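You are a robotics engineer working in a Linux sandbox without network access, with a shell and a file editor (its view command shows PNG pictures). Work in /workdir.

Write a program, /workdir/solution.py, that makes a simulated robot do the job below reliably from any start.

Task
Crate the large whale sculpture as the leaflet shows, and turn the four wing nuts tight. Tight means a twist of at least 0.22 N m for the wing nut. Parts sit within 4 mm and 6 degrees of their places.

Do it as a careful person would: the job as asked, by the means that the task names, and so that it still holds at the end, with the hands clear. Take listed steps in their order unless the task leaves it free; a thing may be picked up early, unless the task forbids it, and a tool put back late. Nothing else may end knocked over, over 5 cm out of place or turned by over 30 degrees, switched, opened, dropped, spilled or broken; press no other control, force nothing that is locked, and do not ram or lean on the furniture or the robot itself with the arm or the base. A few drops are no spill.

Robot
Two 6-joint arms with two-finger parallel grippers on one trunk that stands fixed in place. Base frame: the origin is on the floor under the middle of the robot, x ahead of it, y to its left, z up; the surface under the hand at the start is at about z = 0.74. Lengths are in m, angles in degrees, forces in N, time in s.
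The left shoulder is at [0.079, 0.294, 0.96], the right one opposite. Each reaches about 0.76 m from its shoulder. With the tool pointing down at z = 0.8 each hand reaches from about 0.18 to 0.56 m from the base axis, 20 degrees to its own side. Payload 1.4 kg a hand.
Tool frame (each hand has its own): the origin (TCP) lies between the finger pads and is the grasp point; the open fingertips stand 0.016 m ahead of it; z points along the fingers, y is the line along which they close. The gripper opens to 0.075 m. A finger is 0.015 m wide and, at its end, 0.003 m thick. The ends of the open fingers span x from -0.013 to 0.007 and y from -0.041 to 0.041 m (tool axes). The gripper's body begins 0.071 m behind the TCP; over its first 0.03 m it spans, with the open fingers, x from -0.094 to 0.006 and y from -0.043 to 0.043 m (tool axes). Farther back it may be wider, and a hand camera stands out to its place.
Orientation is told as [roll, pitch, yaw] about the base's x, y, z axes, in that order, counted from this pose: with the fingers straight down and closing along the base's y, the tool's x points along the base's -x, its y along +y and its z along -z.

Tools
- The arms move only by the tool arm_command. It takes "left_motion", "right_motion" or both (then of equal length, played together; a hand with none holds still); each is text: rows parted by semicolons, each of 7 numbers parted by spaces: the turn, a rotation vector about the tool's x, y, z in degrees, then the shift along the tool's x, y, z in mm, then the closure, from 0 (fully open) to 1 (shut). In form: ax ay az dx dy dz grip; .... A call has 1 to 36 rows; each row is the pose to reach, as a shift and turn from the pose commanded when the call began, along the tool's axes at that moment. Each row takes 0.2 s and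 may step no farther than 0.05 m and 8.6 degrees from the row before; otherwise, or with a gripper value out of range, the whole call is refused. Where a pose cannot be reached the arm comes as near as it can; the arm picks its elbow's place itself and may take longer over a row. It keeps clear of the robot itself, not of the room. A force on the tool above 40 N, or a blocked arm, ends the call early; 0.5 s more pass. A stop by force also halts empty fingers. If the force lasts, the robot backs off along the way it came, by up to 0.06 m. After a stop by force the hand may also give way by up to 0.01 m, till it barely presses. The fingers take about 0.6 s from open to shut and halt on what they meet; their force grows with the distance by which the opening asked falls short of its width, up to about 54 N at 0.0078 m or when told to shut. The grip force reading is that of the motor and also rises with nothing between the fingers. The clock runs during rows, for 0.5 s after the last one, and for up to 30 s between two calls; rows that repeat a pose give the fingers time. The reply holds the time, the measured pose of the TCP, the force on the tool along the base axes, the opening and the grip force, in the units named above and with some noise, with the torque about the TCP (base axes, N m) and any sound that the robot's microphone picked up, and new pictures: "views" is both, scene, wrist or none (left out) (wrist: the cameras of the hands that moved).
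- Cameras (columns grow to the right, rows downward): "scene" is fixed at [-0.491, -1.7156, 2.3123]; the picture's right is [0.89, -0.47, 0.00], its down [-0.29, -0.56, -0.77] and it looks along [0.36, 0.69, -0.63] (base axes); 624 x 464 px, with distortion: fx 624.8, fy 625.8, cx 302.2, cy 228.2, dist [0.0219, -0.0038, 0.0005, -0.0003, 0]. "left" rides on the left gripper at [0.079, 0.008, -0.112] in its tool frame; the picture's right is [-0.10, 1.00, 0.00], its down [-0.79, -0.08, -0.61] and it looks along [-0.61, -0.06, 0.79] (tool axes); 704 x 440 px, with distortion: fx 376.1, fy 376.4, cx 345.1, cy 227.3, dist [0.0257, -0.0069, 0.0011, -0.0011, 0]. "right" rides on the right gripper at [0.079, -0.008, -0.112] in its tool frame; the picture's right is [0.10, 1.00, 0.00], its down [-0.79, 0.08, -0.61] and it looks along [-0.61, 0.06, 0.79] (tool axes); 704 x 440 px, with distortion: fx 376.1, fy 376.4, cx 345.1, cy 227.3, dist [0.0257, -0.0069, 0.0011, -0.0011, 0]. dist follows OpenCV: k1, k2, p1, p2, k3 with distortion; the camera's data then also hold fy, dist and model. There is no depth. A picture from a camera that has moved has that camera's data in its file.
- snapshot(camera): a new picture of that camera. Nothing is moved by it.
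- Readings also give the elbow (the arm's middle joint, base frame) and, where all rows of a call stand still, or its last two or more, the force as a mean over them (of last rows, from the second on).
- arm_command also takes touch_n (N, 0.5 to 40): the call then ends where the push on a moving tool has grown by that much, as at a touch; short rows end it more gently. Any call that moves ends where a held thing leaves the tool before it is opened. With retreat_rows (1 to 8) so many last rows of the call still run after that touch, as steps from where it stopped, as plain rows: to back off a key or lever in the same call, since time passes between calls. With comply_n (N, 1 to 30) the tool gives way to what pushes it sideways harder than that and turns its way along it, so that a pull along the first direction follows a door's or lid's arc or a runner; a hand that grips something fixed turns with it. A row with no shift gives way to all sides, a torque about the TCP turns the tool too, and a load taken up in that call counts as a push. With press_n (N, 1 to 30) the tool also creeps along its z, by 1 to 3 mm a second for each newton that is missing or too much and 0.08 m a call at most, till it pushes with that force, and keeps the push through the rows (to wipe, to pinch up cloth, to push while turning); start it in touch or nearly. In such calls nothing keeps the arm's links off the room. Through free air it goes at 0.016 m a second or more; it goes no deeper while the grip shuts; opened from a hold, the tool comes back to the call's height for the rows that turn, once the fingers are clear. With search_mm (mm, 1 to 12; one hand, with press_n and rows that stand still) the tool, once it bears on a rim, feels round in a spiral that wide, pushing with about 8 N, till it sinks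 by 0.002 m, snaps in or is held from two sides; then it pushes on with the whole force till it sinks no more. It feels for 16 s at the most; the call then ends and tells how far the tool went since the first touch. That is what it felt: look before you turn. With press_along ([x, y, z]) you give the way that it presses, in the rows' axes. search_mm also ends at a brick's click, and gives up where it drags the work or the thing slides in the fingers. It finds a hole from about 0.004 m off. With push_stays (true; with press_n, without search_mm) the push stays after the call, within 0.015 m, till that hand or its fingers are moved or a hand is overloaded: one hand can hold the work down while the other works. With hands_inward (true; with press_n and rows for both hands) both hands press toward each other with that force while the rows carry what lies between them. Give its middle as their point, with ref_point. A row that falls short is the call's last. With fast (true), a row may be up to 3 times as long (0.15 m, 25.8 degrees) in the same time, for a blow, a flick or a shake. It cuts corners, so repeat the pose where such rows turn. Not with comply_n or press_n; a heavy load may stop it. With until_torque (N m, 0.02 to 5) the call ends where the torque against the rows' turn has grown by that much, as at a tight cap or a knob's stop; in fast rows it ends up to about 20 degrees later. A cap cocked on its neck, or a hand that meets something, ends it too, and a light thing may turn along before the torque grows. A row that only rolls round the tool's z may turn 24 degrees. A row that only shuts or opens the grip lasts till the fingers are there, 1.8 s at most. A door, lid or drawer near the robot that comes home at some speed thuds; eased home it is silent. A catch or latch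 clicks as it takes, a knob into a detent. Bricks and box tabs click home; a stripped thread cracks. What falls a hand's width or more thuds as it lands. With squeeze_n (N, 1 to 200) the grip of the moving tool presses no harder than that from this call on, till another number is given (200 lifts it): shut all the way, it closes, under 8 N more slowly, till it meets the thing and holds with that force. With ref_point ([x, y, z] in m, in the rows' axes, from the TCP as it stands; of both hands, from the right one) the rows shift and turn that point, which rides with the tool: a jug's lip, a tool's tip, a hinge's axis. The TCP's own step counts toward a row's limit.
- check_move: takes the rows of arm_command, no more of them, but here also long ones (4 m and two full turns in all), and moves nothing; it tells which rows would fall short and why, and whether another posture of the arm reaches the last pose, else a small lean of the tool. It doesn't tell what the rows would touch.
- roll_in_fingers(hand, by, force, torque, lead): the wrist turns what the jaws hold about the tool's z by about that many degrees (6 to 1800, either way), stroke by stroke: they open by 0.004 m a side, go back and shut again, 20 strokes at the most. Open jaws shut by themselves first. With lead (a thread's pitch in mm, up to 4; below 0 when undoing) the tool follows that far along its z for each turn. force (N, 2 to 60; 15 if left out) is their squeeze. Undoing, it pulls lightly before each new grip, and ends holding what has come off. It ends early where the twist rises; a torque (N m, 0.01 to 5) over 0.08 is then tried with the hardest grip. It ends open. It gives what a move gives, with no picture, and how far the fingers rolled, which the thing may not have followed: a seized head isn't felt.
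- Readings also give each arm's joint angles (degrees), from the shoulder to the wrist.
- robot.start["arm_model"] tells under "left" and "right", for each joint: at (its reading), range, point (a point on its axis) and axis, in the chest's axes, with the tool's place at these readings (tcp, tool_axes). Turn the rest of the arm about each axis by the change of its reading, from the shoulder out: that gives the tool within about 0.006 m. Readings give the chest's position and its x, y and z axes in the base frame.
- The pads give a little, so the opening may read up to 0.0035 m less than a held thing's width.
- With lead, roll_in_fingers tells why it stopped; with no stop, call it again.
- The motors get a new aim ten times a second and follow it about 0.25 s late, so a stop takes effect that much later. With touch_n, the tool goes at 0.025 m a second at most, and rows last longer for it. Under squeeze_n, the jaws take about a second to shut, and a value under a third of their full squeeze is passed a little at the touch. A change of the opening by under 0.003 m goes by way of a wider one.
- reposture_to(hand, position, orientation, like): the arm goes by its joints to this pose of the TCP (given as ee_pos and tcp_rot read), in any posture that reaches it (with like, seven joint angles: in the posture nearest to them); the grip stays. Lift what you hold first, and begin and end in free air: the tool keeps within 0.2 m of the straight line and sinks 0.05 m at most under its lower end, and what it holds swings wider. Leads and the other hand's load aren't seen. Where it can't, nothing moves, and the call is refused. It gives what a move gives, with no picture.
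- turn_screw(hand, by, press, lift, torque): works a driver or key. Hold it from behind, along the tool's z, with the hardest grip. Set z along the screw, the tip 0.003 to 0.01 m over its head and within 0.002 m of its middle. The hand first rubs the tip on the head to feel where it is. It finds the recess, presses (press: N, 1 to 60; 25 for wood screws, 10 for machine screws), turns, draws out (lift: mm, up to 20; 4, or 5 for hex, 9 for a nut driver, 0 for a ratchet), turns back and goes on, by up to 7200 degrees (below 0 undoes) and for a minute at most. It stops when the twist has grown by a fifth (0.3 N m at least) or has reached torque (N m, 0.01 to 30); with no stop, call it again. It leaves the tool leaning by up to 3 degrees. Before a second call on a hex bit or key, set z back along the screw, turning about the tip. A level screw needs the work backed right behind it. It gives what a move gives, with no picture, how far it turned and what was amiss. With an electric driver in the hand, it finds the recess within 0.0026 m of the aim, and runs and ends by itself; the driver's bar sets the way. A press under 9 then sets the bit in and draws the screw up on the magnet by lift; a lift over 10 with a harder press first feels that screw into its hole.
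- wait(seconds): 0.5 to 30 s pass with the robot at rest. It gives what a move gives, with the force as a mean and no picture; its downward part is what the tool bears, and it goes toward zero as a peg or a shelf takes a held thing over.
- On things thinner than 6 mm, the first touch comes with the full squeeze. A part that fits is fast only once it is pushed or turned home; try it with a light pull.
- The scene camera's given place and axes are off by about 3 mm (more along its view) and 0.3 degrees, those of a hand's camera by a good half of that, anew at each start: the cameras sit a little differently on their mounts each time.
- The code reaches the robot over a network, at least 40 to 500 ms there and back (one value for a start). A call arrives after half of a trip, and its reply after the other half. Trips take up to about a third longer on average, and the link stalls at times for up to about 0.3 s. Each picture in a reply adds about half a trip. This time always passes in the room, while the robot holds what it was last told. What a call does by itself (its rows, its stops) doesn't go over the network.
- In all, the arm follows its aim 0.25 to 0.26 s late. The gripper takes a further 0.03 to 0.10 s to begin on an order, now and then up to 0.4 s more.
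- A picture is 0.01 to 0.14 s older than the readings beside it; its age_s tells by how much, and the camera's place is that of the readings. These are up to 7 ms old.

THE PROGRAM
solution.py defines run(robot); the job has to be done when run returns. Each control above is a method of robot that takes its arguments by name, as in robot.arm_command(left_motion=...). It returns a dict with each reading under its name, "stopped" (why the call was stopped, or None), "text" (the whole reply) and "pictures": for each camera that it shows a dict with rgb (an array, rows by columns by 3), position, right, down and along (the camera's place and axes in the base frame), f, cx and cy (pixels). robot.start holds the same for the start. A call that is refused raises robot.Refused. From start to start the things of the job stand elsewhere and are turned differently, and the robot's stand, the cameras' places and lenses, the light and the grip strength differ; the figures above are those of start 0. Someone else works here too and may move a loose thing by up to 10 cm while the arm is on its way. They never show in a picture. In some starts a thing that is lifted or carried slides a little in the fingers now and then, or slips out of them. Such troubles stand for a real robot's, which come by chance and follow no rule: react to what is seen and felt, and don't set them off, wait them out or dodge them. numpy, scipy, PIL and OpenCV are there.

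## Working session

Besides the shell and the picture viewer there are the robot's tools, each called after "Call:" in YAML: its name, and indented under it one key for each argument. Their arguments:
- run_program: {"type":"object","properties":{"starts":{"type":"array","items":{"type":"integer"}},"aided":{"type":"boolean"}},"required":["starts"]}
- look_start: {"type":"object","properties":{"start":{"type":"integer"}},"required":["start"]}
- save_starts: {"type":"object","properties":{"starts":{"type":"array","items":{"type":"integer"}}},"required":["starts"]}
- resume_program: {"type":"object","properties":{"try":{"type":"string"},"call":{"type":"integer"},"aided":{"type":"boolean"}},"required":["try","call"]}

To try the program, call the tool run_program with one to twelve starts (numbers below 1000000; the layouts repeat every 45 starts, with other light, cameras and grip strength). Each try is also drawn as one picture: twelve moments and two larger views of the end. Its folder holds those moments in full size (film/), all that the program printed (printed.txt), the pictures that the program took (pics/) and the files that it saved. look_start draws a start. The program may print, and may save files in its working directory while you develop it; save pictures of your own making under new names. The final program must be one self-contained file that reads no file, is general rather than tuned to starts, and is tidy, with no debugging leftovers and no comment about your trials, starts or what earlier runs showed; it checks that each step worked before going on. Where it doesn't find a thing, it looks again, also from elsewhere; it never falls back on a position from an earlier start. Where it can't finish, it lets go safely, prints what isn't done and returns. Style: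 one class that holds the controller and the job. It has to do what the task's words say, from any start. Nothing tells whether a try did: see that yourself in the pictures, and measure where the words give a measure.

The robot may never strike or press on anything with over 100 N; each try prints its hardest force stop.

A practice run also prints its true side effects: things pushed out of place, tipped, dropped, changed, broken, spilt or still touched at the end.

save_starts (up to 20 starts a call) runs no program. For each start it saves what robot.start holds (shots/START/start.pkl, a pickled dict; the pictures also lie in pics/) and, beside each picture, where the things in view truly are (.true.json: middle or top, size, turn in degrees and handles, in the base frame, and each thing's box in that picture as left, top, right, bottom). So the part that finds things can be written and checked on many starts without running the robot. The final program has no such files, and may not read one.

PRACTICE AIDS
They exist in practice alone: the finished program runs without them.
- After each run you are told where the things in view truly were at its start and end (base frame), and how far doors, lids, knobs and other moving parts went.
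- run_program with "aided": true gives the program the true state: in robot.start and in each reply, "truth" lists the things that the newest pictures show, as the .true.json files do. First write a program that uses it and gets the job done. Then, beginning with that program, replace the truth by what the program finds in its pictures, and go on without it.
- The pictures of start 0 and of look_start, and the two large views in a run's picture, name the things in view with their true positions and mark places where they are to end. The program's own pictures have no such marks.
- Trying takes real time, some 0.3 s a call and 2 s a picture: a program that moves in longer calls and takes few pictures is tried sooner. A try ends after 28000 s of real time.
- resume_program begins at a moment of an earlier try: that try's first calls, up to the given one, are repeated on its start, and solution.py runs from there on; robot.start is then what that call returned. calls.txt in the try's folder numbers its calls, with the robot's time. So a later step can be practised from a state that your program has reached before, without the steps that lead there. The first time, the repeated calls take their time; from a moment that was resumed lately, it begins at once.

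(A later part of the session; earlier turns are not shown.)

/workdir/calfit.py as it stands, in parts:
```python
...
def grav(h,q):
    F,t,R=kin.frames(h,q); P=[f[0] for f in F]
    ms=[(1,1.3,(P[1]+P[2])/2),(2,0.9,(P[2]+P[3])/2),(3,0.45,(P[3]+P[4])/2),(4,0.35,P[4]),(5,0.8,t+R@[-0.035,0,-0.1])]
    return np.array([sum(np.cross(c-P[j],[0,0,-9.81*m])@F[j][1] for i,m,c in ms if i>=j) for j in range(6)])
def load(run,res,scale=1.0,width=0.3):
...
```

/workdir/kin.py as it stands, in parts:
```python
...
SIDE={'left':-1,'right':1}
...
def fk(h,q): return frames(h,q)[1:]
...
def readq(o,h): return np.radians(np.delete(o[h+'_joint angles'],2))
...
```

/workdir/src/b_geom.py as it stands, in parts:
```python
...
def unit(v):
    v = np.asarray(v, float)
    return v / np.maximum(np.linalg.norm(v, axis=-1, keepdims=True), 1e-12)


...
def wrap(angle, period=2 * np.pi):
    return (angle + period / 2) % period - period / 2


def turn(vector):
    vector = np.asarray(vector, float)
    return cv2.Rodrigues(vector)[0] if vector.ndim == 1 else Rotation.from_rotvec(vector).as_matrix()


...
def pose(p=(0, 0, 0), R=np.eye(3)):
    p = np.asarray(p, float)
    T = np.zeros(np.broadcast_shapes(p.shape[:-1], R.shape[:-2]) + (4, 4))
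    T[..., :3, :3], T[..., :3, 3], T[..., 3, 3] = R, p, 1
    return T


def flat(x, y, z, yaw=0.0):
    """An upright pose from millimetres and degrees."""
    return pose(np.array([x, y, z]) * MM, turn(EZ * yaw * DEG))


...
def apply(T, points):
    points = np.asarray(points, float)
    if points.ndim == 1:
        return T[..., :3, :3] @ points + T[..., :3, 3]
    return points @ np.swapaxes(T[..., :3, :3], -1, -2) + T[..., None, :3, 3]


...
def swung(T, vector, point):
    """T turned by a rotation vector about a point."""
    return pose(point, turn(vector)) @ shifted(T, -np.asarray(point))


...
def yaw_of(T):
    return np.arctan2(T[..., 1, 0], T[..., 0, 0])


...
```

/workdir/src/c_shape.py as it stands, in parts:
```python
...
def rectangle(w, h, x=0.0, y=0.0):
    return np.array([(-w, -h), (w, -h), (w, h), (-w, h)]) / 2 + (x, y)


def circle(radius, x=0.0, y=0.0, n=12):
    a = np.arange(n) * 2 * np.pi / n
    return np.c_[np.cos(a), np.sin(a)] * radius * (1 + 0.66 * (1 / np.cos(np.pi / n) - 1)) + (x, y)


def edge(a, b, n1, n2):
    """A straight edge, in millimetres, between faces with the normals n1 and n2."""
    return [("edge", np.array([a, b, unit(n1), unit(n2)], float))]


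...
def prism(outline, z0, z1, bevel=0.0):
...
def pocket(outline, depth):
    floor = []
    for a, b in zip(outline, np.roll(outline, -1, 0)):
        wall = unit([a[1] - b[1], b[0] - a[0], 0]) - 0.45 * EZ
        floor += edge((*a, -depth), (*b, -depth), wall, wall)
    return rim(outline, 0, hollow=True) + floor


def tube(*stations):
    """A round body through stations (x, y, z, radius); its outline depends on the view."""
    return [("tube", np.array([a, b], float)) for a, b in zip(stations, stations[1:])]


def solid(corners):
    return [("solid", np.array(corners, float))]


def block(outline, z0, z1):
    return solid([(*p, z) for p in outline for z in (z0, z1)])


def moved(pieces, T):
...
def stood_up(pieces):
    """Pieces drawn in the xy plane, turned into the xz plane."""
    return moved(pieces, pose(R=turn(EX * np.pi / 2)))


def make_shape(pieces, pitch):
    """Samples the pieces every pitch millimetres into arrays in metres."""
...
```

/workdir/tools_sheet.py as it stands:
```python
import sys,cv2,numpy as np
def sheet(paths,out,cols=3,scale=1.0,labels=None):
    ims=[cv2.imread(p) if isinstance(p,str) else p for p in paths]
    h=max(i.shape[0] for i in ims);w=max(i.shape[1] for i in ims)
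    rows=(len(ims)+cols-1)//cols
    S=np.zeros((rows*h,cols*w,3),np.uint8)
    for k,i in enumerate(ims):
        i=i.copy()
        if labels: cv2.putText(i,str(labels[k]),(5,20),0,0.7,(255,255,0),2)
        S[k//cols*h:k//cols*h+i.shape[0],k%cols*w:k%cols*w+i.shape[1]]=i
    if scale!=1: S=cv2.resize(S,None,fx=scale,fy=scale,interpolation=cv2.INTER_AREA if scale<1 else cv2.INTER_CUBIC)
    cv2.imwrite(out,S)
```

View /workdir/tmp/a.png

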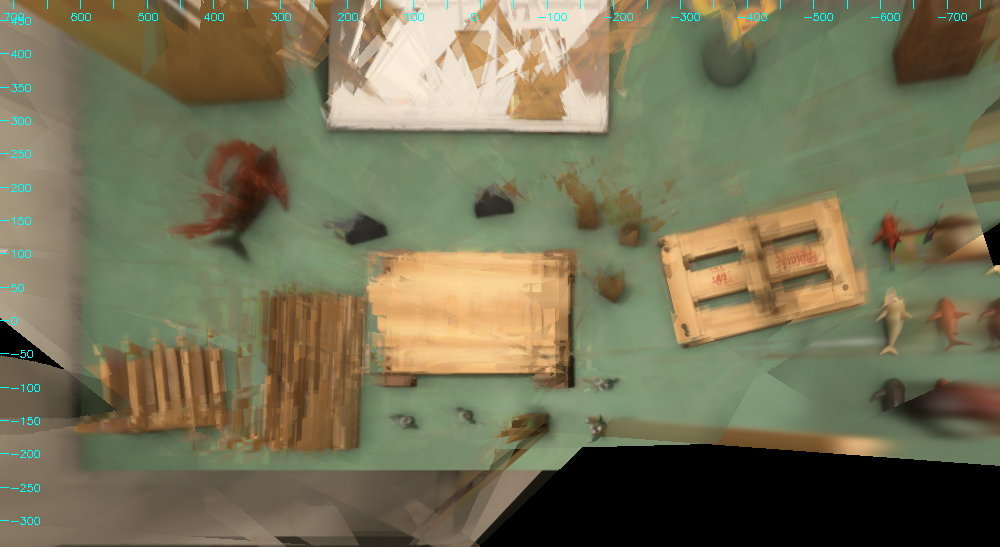

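```bash
cd /workdir && cat > src/d_parts.py <<'E'


# ---------------------------------------------------------------- the kit (millimetres)

TABLE = -25.7
RODS = [(x, y) for x in (63, -63) for y in (118, -118)]
ROD_TOP = 111.5
SLOTS = (22.0, -64.0)
SUNK = -4.8                 # the floor of the slots and sockets
POST_TOP = SUNK + 95
LID_TOP = POST_TOP + 9.5
RACK_FLOOR = 6.0
PAD = np.array([-3.0, 0.0, 5.0])        # the middle of the finger pads in the tool's frame


def base_shape():
    plate = rectangle(168, 278)
    pieces = prism(plate, -11, 0) + block(plate, TABLE, SUNK - 1) + block(rectangle(206, 290), TABLE, -14)
    for x, y in RODS:
        pieces += pocket(rectangle(29.2, 29.2, x, y), -SUNK) + block(circle(2.7, x, y, 6), SUNK, ROD_TOP)
        pieces += tube((x, y, 0, 2.8), (x, y, 85, 2.8)) + tube((x, y, 88, 2.95), (x, y, 109, 2.95))
        pieces += rim(circle(2.2, x, y, 6), ROD_TOP, hollow=True)
    for y in SLOTS:
        pieces += pocket(rectangle(59, 17.2, 0, y), -SUNK)
    return make_shape(pieces, 3.5)


def post_shape():
    """Its grooves face +x and +y."""
    a, g, d = 14, 4.5, 7.5
    section = [(-a, -a), (a, -a), (a, -g), (d, -g), (d, g), (a, g), (a, a), (g, a), (g, d), (-g, d), (-g, a), (-a, a)]
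    pieces = prism(section, 0, 95, 1.0) + rim(circle(3.5), 95, 1, True) + rim(circle(3.5), 0, -1, True)
    for x0, y0, x1, y1 in ((-a, -a, d, d), (0, -a, a, -g), (-a, 0, -g, a), (g, g, a, a)):
        pieces += block([(x0, y0), (x1, y0), (x1, y1), (x0, y1)], 0.5, 94.5)
    return make_shape(pieces, 2.5)


def cradle_shape():
    pieces = prism([(-28.7, 0.3), (28.7, 0.3), (28.7, 35.3), (22.6, 35.3), (0, 17.6), (-22.6, 35.3), (-28.7, 35.3)], -7.8, 7.8)
    for s in (1, -1):
        pieces += block([(-s, 0), (29 * s, 0), (29 * s, 35.5), (22.6 * s, 35.5), (-s, 17)], -8, 8)
    return make_shape(stood_up(pieces), 2.0)


def slat_pieces(length):
    a, e = length / 2, length / 2 - 13.8
    half = [(e, 4.5), (e, 0.3), (a, 0.3), (a, 43.7), (e, 43.7), (e, 39.5)]
    pieces = prism(half + [(-x, z) for x, z in half[::-1]], -4, 4) + block(rectangle(length, 35, 0, 22), -4, 4)
    for s in (1, -1):
        pieces += block(rectangle(a - e, 44, s * (a + e) / 2, 22), -4, 4)
    return stood_up(pieces)


def rack_places():
    return [flat(0, 34 * (k - 1.5), RACK_FLOOR) for k in range(4)]


def rack_shape(length, filled):
    pieces = prism(rectangle(length, 136), 0, 16.5) + block(rectangle(length, 136), 0, 16.2)
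    for place in rack_places() if filled else ():
        pieces += moved(slat_pieces(length), place)
    return make_shape(pieces, 4.0)


def lid_shape():
    top, bar = LID_TOP - POST_TOP, rectangle(21.2, 130)
    pieces = prism(rectangle(272, 162), 0, top) + prism(bar, top, 30.5) + block(bar, top, 31)
    pieces += block(rectangle(272, 40), 0, top)
    for s in (1, -1):
        pieces += rim(rectangle(192, 21, 0, 30.5 * s), top, hollow=True)
        pieces += block(rectangle(272, 40, 0, 61 * s), 0, top) + block(rectangle(40, 162, 116 * s), 0, top)
        for r in (1, -1):
            pieces += rim(circle(3.85, 118 * s, 63 * r, 8), top, hollow=True)
    return make_shape(pieces, 4.0)


def nut_shape():
    wing = np.array([(7.5, 5.0), (13.0, 5.5), (17.0, 10.0), (18.0, 15.0), (16.0, 18.7), (12.0, 18.5), (8.5, 13.5), (6.5, 8.0)])
    pieces = tube((0, 0, 0.5, 8), (0, 0, 7.5, 8)) + block(circle(7.8, n=8), 0, 8) + rim(circle(3.2, n=8), 8, hollow=True)
    pieces += rim(circle(7.7, n=16), 8) + rim(circle(7.7, n=16), 0, -1) + rim(circle(3.2, n=8), 0, -1, True)
    for yaw in (0, 180):
        pieces += moved(stood_up(prism(wing, -1.8, 1.8) + block(wing, -2, 2)), flat(0, 0, 0, yaw))
    return make_shape(pieces, 1.5)


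WHALE_BODY = [(-52, 31, 5.5), (-40, 28, 7.5), (-20, 24, 12.5), (0, 21.5, 17), (20, 20.5, 20), (40, 20.5, 20.5),
              (56, 20.5, 18.5), (66, 20.5, 15), (72, 20.5, 11)]
WHALE_FIN = [(44, 20, 12), (34, 36, 7), (8, 50, 1), (18, 32, 7), (26, 19, 12)]
WHALE_FLUKE = [(-46, 7, 30), (-56, 24, 33), (-83, 40, 38), (-70, 18, 36), (-68, 0, 35)]


def whale_shape(body=WHALE_BODY, fins=(WHALE_FIN, WHALE_FLUKE)):
    """Its head points along +x."""
    pieces = tube(*[(x, 0, z, r) for x, z, r in body])
    x, z, r = body[-1]
    for lean in (0.75, 0.85, 0.93, 0.98):
        pieces += tube((x, 0, z, r), (x + 0.1, 0, z, r - 0.1 * lean))
    rings = [[(x, y, z + up) for y, up in circle(r, n=8)] for x, z, r in [*body[1::2], (x + 0.7 * r, z, 0.7 * r)]]
    for a, b in zip(rings, rings[1:]):
        pieces += solid(a + b)
    for fin in fins:
        for s in (1, -1):
            points = np.array(fin, float) * (1, s, 1)
            pieces += [piece for a, b in zip(points, points[1:]) for piece in edge(a, b, EZ, -EZ)]
            pieces += solid(np.vstack([points + EZ, points - EZ]))
    return make_shape(pieces, 3.0)


def make_part(name, shape, colour, holds=(), twins=(), lying=(), period=180, squeeze=200, weight=0.0):
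    """holds: (point, closing axis, width, cost); twins: turns about its middle that leave it the same;
    lying: turns that bring it from upright to its other ways of resting."""
    corners = np.vstack(shape.corners)
    rests = [pose()] + [pose(-np.r_[(R @ shape.middle)[:2], (corners @ R.T)[:, 2].min()], R)
                        for R in (turn(np.array(v) * DEG) for v in lying)]
    grasps, widths, costs = [], [], []
    for point, axis, width, cost in holds:
        for y in (unit(axis), -unit(axis)):
            first = unit(np.cross(y, np.cross(y, EZ))) if abs(y[2]) < 0.9 else EX
            for angle in np.arange(0, 360, 7.5) * DEG:
                z = turn(y * angle) @ first
                R = np.c_[np.cross(y, z), y, z]
                grasps.append(pose((np.array(point) - R @ PAD) * MM, R))
                widths.append(width * MM)
                costs.append(cost)
    twins = [pose()] + [swung(pose(), unit(axis) * np.pi, shape.middle) for axis in twins]
    return Record(name=name, shape=shape, colour=colour, rests=rests, twins=twins, period=period * DEG, squeeze=squeeze,
                  weight=weight, grasps=np.array(grasps), widths=np.array(widths), costs=np.array(costs))


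def make_kit():
    kit = Record(base=make_part("base", base_shape(), "wood"))
    kit.cradle = make_part(
        "cradle", cradle_shape(), "grey", twins=[EZ], lying=[(90, 0, 0), (0, 90, 0), (180, 0, 0)],
        holds=[((0, 0, 20), EY, 16, 0), ((19, 0, 22), EY, 16, 0.4), ((-19, 0, 22), EY, 16, 0.4), ((0, 0, 24), EX, 58, 0.5)])
    kit.whale = make_part(
        "whale", whale_shape(), "red", period=360, weight=1.0,
        holds=[((x, 0, 25), EY, 39, abs(x - 20) / 20) for x in (10, 20, 30)])
    kit.post = make_part(
        "post", post_shape(), "wood", period=360, twins=[(1, 1, 0)], lying=[(90, 0, 0), (-90, 0, 0)], weight=0.4,
        holds=[((0, 0, z), axis, 28, abs(z - 47.5) / 80) for z in (25, 47.5, 70) for axis in (EX, EY)])
    kit.racks = {}
    for name, length, along in (("long", 220, (0, 25, -25)), ("short", 110, (0, 15, -15))):
        setattr(kit, name, make_part(
            name + " slat", make_shape(slat_pieces(length), 3.0), "wood", twins=[EZ, EX, EY], lying=[(90, 0, 0)],
            weight=length / 500, holds=[((x, 0, z), EY, 8, abs(x) / 30) for x in along for z in (28, 16)]))
        kit.racks[name] = [make_part(name + " rack", rack_shape(length, filled), "wood") for filled in (True, False)]
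    kit.lid = make_part(
        "lid", lid_shape(), "wood", twins=[EZ], weight=2.0,
        holds=[((0, y, z), EX, 21, abs(y) / 20 + (z - 23) / 10) for y in (0, 15, -15) for z in (23, 26)])
    kit.nut = make_part(
        "nut", nut_shape(), "grey", twins=[EZ],
        holds=[((0, 0, z), EY, 16, (z - 12.5) / 5) for z in (12.5, 14)])
    return kit


def room_shape():
    """What stands round the work: the wall on the left, the leaflet with the box beside it, and the robot's stand."""
    leaflet = solid([(x, y, z) for y in (-260, 270) for x, z in ((280, TABLE), (425, 235), (480, TABLE))])
    return make_shape(leaflet + block(rectangle(1500, 100, 0, 650), -300, 900)
                      + block(rectangle(200, 340, 420, 430), TABLE, 90), 10.0)
E
cat > src/f_arm.py <<'E'


# ---------------------------------------------------------------- the arms

LIMITS = np.radians([[-148, 173], [-88, 118], [24, 175], [-88, 88], [2, 178], [-118, 118]]).T
FRICTION = np.radians([0.24, 0.55, 0.30, 0.22, 0.25, 0.25])      # how far a moving joint trails its aim
STIFFNESS = np.array([80.0, 80.0, 80.0, 12.0, 10.0, 10.0])       # N m a radian
# An arm's errors, as (expected, standard deviation): each joint's offset, a share that changes from posture to posture,
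# its play, its give per N m and its play under weight; then the nudge of the arm's root and that of its tool.
ERRORS = [(np.zeros(6), np.radians([1.0, 1.0, 1.0, 3.0, 3.0, 3.0])),
          (np.zeros(6), np.radians([0.08, 0.08, 0.08, 0.12, 0.12, 0.12])),
          (np.radians([0.11, 0.05, 0.03, 0.03, 0.03, 0.03]), np.radians(np.full(6, 0.04))),
          (np.radians([0.0, 0.04, 0.04, 0.4, 0.3, 0.3]), np.radians([0.001, 0.03, 0.05, 0.15, 0.2, 0.2])),
          (np.radians([0.0, 0.0, 0.0, 0.1, 0.14, 0.05]), np.radians([0.001, 0.001, 0.001, 0.1, 0.06, 0.06])),
          (np.zeros(6), np.r_[np.array([10, 10, 5]) * MM, np.radians([0.3, 0.3, 0.3])]),
          (np.zeros(6), np.r_[np.full(3, 2.5 * MM), np.radians([0.25, 0.25, 0.25])])]
ARM_STATES = 6 * len(ERRORS)
LOCAL, ROOT, TOOL = slice(6, 12), slice(30, 36), slice(36, 42)


def about(axis, angle):
    T = np.zeros(np.shape(angle) + (4, 4))
    i, j = (axis + 1) % 3, (axis + 2) % 3
    T[..., axis, axis] = T[..., 3, 3] = 1
    T[..., i, i] = T[..., j, j] = np.cos(angle)
    T[..., j, i] = np.sin(angle)
    T[..., i, j] = -T[..., j, i]
    return T


def shoulder(side):
    return np.array([0.06, -0.3 * side, 0.96])


def chain(side, q):
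    """The frames after each joint and the tool's, in the robot's frame; side is 1 on the right and -1 on the left."""
    steps = ((shoulder(side), 2, side), ((0.02, 0, 0), 1, 1), ((0, 0, 0.264), 1, 1), ((-0.06, 0, 0.245), 1, 1),
             ((0, 0, 0.074), 0, side), ((0, 0, 0), 1, 1))
    frames = [np.eye(4)]
    for k, (step, axis, sign) in enumerate(steps):
        joint = about(axis, sign * q[..., k])
        joint[..., :3, 3] = step
        frames.append(frames[-1] @ joint)
    return frames[1:] + [frames[-1] @ pose((0.044, 0.1663 * side, 0), np.array([[1, 0, 0], [0, 0, side], [0, -side, 0]]))]


def joint_axes(side, frames):
    """Each joint's point and direction."""
    axes = [sign * F[..., :3, axis] for F, axis, sign in zip(frames, (2, 1, 1, 1, 0, 1), (side, 1, 1, 1, side, 1))]
    return np.stack([F[..., :3, 3] for F in frames[:6]], -2), np.stack(axes, -2)


def jacobian(side, frames):
    """How the joints nudge the tool, in its own axes."""
    points, axes = joint_axes(side, frames)
    R, p = frames[6][:3, :3], frames[6][:3, 3]
    return np.vstack([(np.cross(axes, p - points) @ R).T, (axes @ R).T])


def joints_for(side, T):
    """The joint angles that put the tool at T; the elbow is straight where T is out of reach."""
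    w = apply(T, (-0.044, 0, -0.1663)) - shoulder(side)
    q1 = np.arctan2(w[..., 1], w[..., 0])
    z = (about(2, -q1) @ T)[..., :3, 2]
    q5 = np.arccos(np.clip(side * z[..., 1], -1, 1))
    pitch = wrap(np.arctan2(z[..., 0], z[..., 2]) - np.pi / 2) + np.pi / 2
    out, up = np.hypot(w[..., 0], w[..., 1]) - 0.02 - 0.074 * np.sin(pitch), w[..., 2] - 0.074 * np.cos(pitch)
    upper, fore = 0.264, np.hypot(0.06, 0.245)
    bend = np.arccos(np.clip((out ** 2 + up ** 2 - upper ** 2 - fore ** 2) / (2 * upper * fore), -1, 1))
    q2 = np.arctan2(out, up) - np.arctan2(fore * np.sin(bend), upper + fore * np.cos(bend))
    q3 = bend + np.arctan2(0.06, 0.245)
    x = (about(0, -side * q5) @ about(1, -pitch) @ about(2, -q1) @ T)[..., :3, 0]
    return np.stack([side * q1, q2, q3, pitch - q2 - q3, q5, np.arctan2(-x[..., 2], x[..., 0])], -1)


def weight_torques(side, frames, load=0.0):
    """The torque on each joint from the arm's own weight and from a load in newtons."""
    points, axes = joint_axes(side, frames)
    links = (points[..., 1:4, :] + points[..., 2:5, :]) / 2
    places = [*np.moveaxis(links, -2, 0), points[..., 4, :], apply(frames[6], (-0.035, 0, -0.1)), frames[6][..., :3, 3]]
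    torques = 0
    for place, newtons, last in zip(places, (12.8, 8.8, 4.4, 3.4, 7.8, load), (1, 2, 3, 4, 5, 5)):
        arm = place[..., None, :] - points
        torques = torques + newtons * (arm[..., 0] * axes[..., 1] - arm[..., 1] * axes[..., 0]) * (np.arange(6) <= last)
    return torques


def strain(q):
    """How awkward a posture is: infinite beyond the joints' range, and growing toward its ends."""
    room = np.minimum(q - LIMITS[0], LIMITS[1] - q) / DEG
    cost = (np.maximum(1 - room / (12, 12, 25, 12, 35, 12), 0) ** 2).sum(-1)
    return np.where(room.min(-1) > 2, cost, np.inf)


def finger_bodies(width):
    """The corners of the convex pieces of the fingers and of the gripper's body, in the tool's frame."""
    pieces = ([(6.5, 16, 0, 3), (-5, 16, 0, 3), (-29, -10, 0.5, 7), (7, -10, 0.5, 7)],
              [(7, -10, 0.5, 7), (-29, -10, 0.5, 7), (-55, -36, 1.5, 17), (-55, -61, 2, 25), (8.5, -61, 2, 25), (8, -51, 2, 25)],
              [(-55, -36, 1.5, 17), (-96, -51, 2, 25), (-96, -61, 2, 25), (-55, -61, 2, 25)])
    bodies = [np.array([(x, s * (width / MM / 2 + y), z) for x, z, *faces in piece for y in faces]) * MM
              for piece in pieces for s in (1, -1)]
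    return bodies + [np.array([(x, y, z) for x in (10, -97) for y in (-46, 46) for z in (-60, -86)]) * MM]


def hand_balls(side):
    """Balls that cover the hand: middle, radius and the finger (1, -1, or 0 for none) that each moves with."""
    balls = []
    for z, edge_x, thick in ((14.4, -6.5, 3.2), (9, -11.5, 4), (2, -18, 5), (-7, -26, 6.5), (-19, -38, 11), (-33, -52, 17),
                             (-48, -80, 24)):
        r = thick / 2
        for x in np.linspace(7 - r, edge_x + r, int((7 - edge_x - thick) / max(4.5, 1.4 * r)) + 2):
            balls += [(x, s * r, z, r, s) for s in (1, -1)]
    balls += [(x, y, -73, 15, 0) for x in (-4, -30, -57, -84) for y in (-32, -11, 11, 32)]
    balls += [(-46, 0, z, 34, 0) for z in (-110, -145, -180)] + [(x, -4 * side, -119, 8, 0) for x in (0, 20, 40, 58)]
    return np.array(balls + [(83, -8 * side, -118, 17, 0)]) * (MM, MM, MM, MM, 1)


def arm_balls(side, frames):
    """Middles and radii of balls that cover the wrist and the forearm."""
    elbow, wrist = frames[2][..., :3, 3], frames[3][..., :3, 3]
    middles = [apply(frames[4], (-0.07, 0.0, 0.0)), frames[4][..., :3, 3]]
    middles += [wrist + (elbow - wrist) * k / 4 for k in range(5)]
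    return np.stack(middles, -2), np.array([48, 38, 42, 38, 38, 38, 48]) * MM
E
cat > t_x.py <<'E'
from dev import *
import kin,calfit
t=time.time(); kit=make_kit(); print(time.time()-t)
for k,p in vars(kit).items():
    if k!='racks': print(k,len(p.shape.edges),len(p.shape.tubes),p.shape.planes.shape,len(p.shape.core),len(p.grasps))
rng=np.random.default_rng(0)
for h,s in kin.SIDE.items():
    q=np.radians([30,25,80,45,95,20])+rng.normal(0,.3,6)
    F=chain(s,q); p,R=kin.fk(h,q); print(np.abs(F[6]-pose(p,R)).max(),np.abs(joints_for(s,F[6])-q).max(),weight_torques(s,F),calfit.grav(h,q))
    print(len(hand_balls(s)))
    F=chain(s,np.radians([0,25,80,75,90,-80*s])); print(apply(inv(F[6]),arm_balls(s,F)[0][0]), yaw_of(F[6])/DEG)
L=pickle.load(open('runs/008_start7/log.pkl','rb'))
for k in (70,73,76,79):
    o=L[k][1]; F=chain(-1,kin.readq(o,'left')); print(k,kin.readq(o,'left')/DEG,apply(inv(F[6]),arm_balls(-1,F)[0][:3]).round(3).tolist())
E
python3 t_x.py
```

```text
0.15047478675842285
base 976 240 (6, 8, 4) 24 0
cradle 240 0 (2, 7, 4) 24 384
whale 124 94 (8, 11, 4) 24 288
post 436 0 (4, 6, 4) 24 576
long 376 0 (3, 6, 4) 24 576
short 228 0 (3, 6, 4) 24 576
lid 852 0 (6, 6, 4) 24 576
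nut 216 10 (3, 10, 4) 24 192
6.938893903907228e-18 9.992007221626409e-16 [ 0.      8.5522  5.4105  0.442   0.0649 -0.0147] [ 0.      8.5929  5.4409  0.4449  0.0653 -0.0148]
100
[-0.0562 -0.0689 -0.1663] -100.0
0.0 1.1102230246251565e-15 [ 0.     11.4522  6.0878  1.0655  0.0514 -0.0227] [ 0.     11.5045  6.1224  1.0724  0.0517 -0.0229]
100
[-0.0562 -0.0689 -0.1663] -100.0
70 [30.3 28.7 63.3 87.3 89.8 29.9] [[-0.105, -0.035, -0.166], [-0.044, -0.0, -0.166], [-0.044, -0.0, -0.24]]
73 [30.6 29.7 62.  87.9 89.8 18.9] [[-0.11, -0.023, -0.166], [-0.044, 0.0, -0.166], [-0.044, -0.0, -0.24]]
76 [30.6 29.7 62.  87.7 89.8 18.9] [[-0.11, -0.023, -0.166], [-0.044, 0.0, -0.166], [-0.044, -0.0, -0.24]]
79 [ 32.5  17.1  80.7  82.3  89.9 117.4] [[-0.012, -0.062, -0.166], [-0.044, -0.0, -0.166], [-0.044, 0.0, -0.24]]
```

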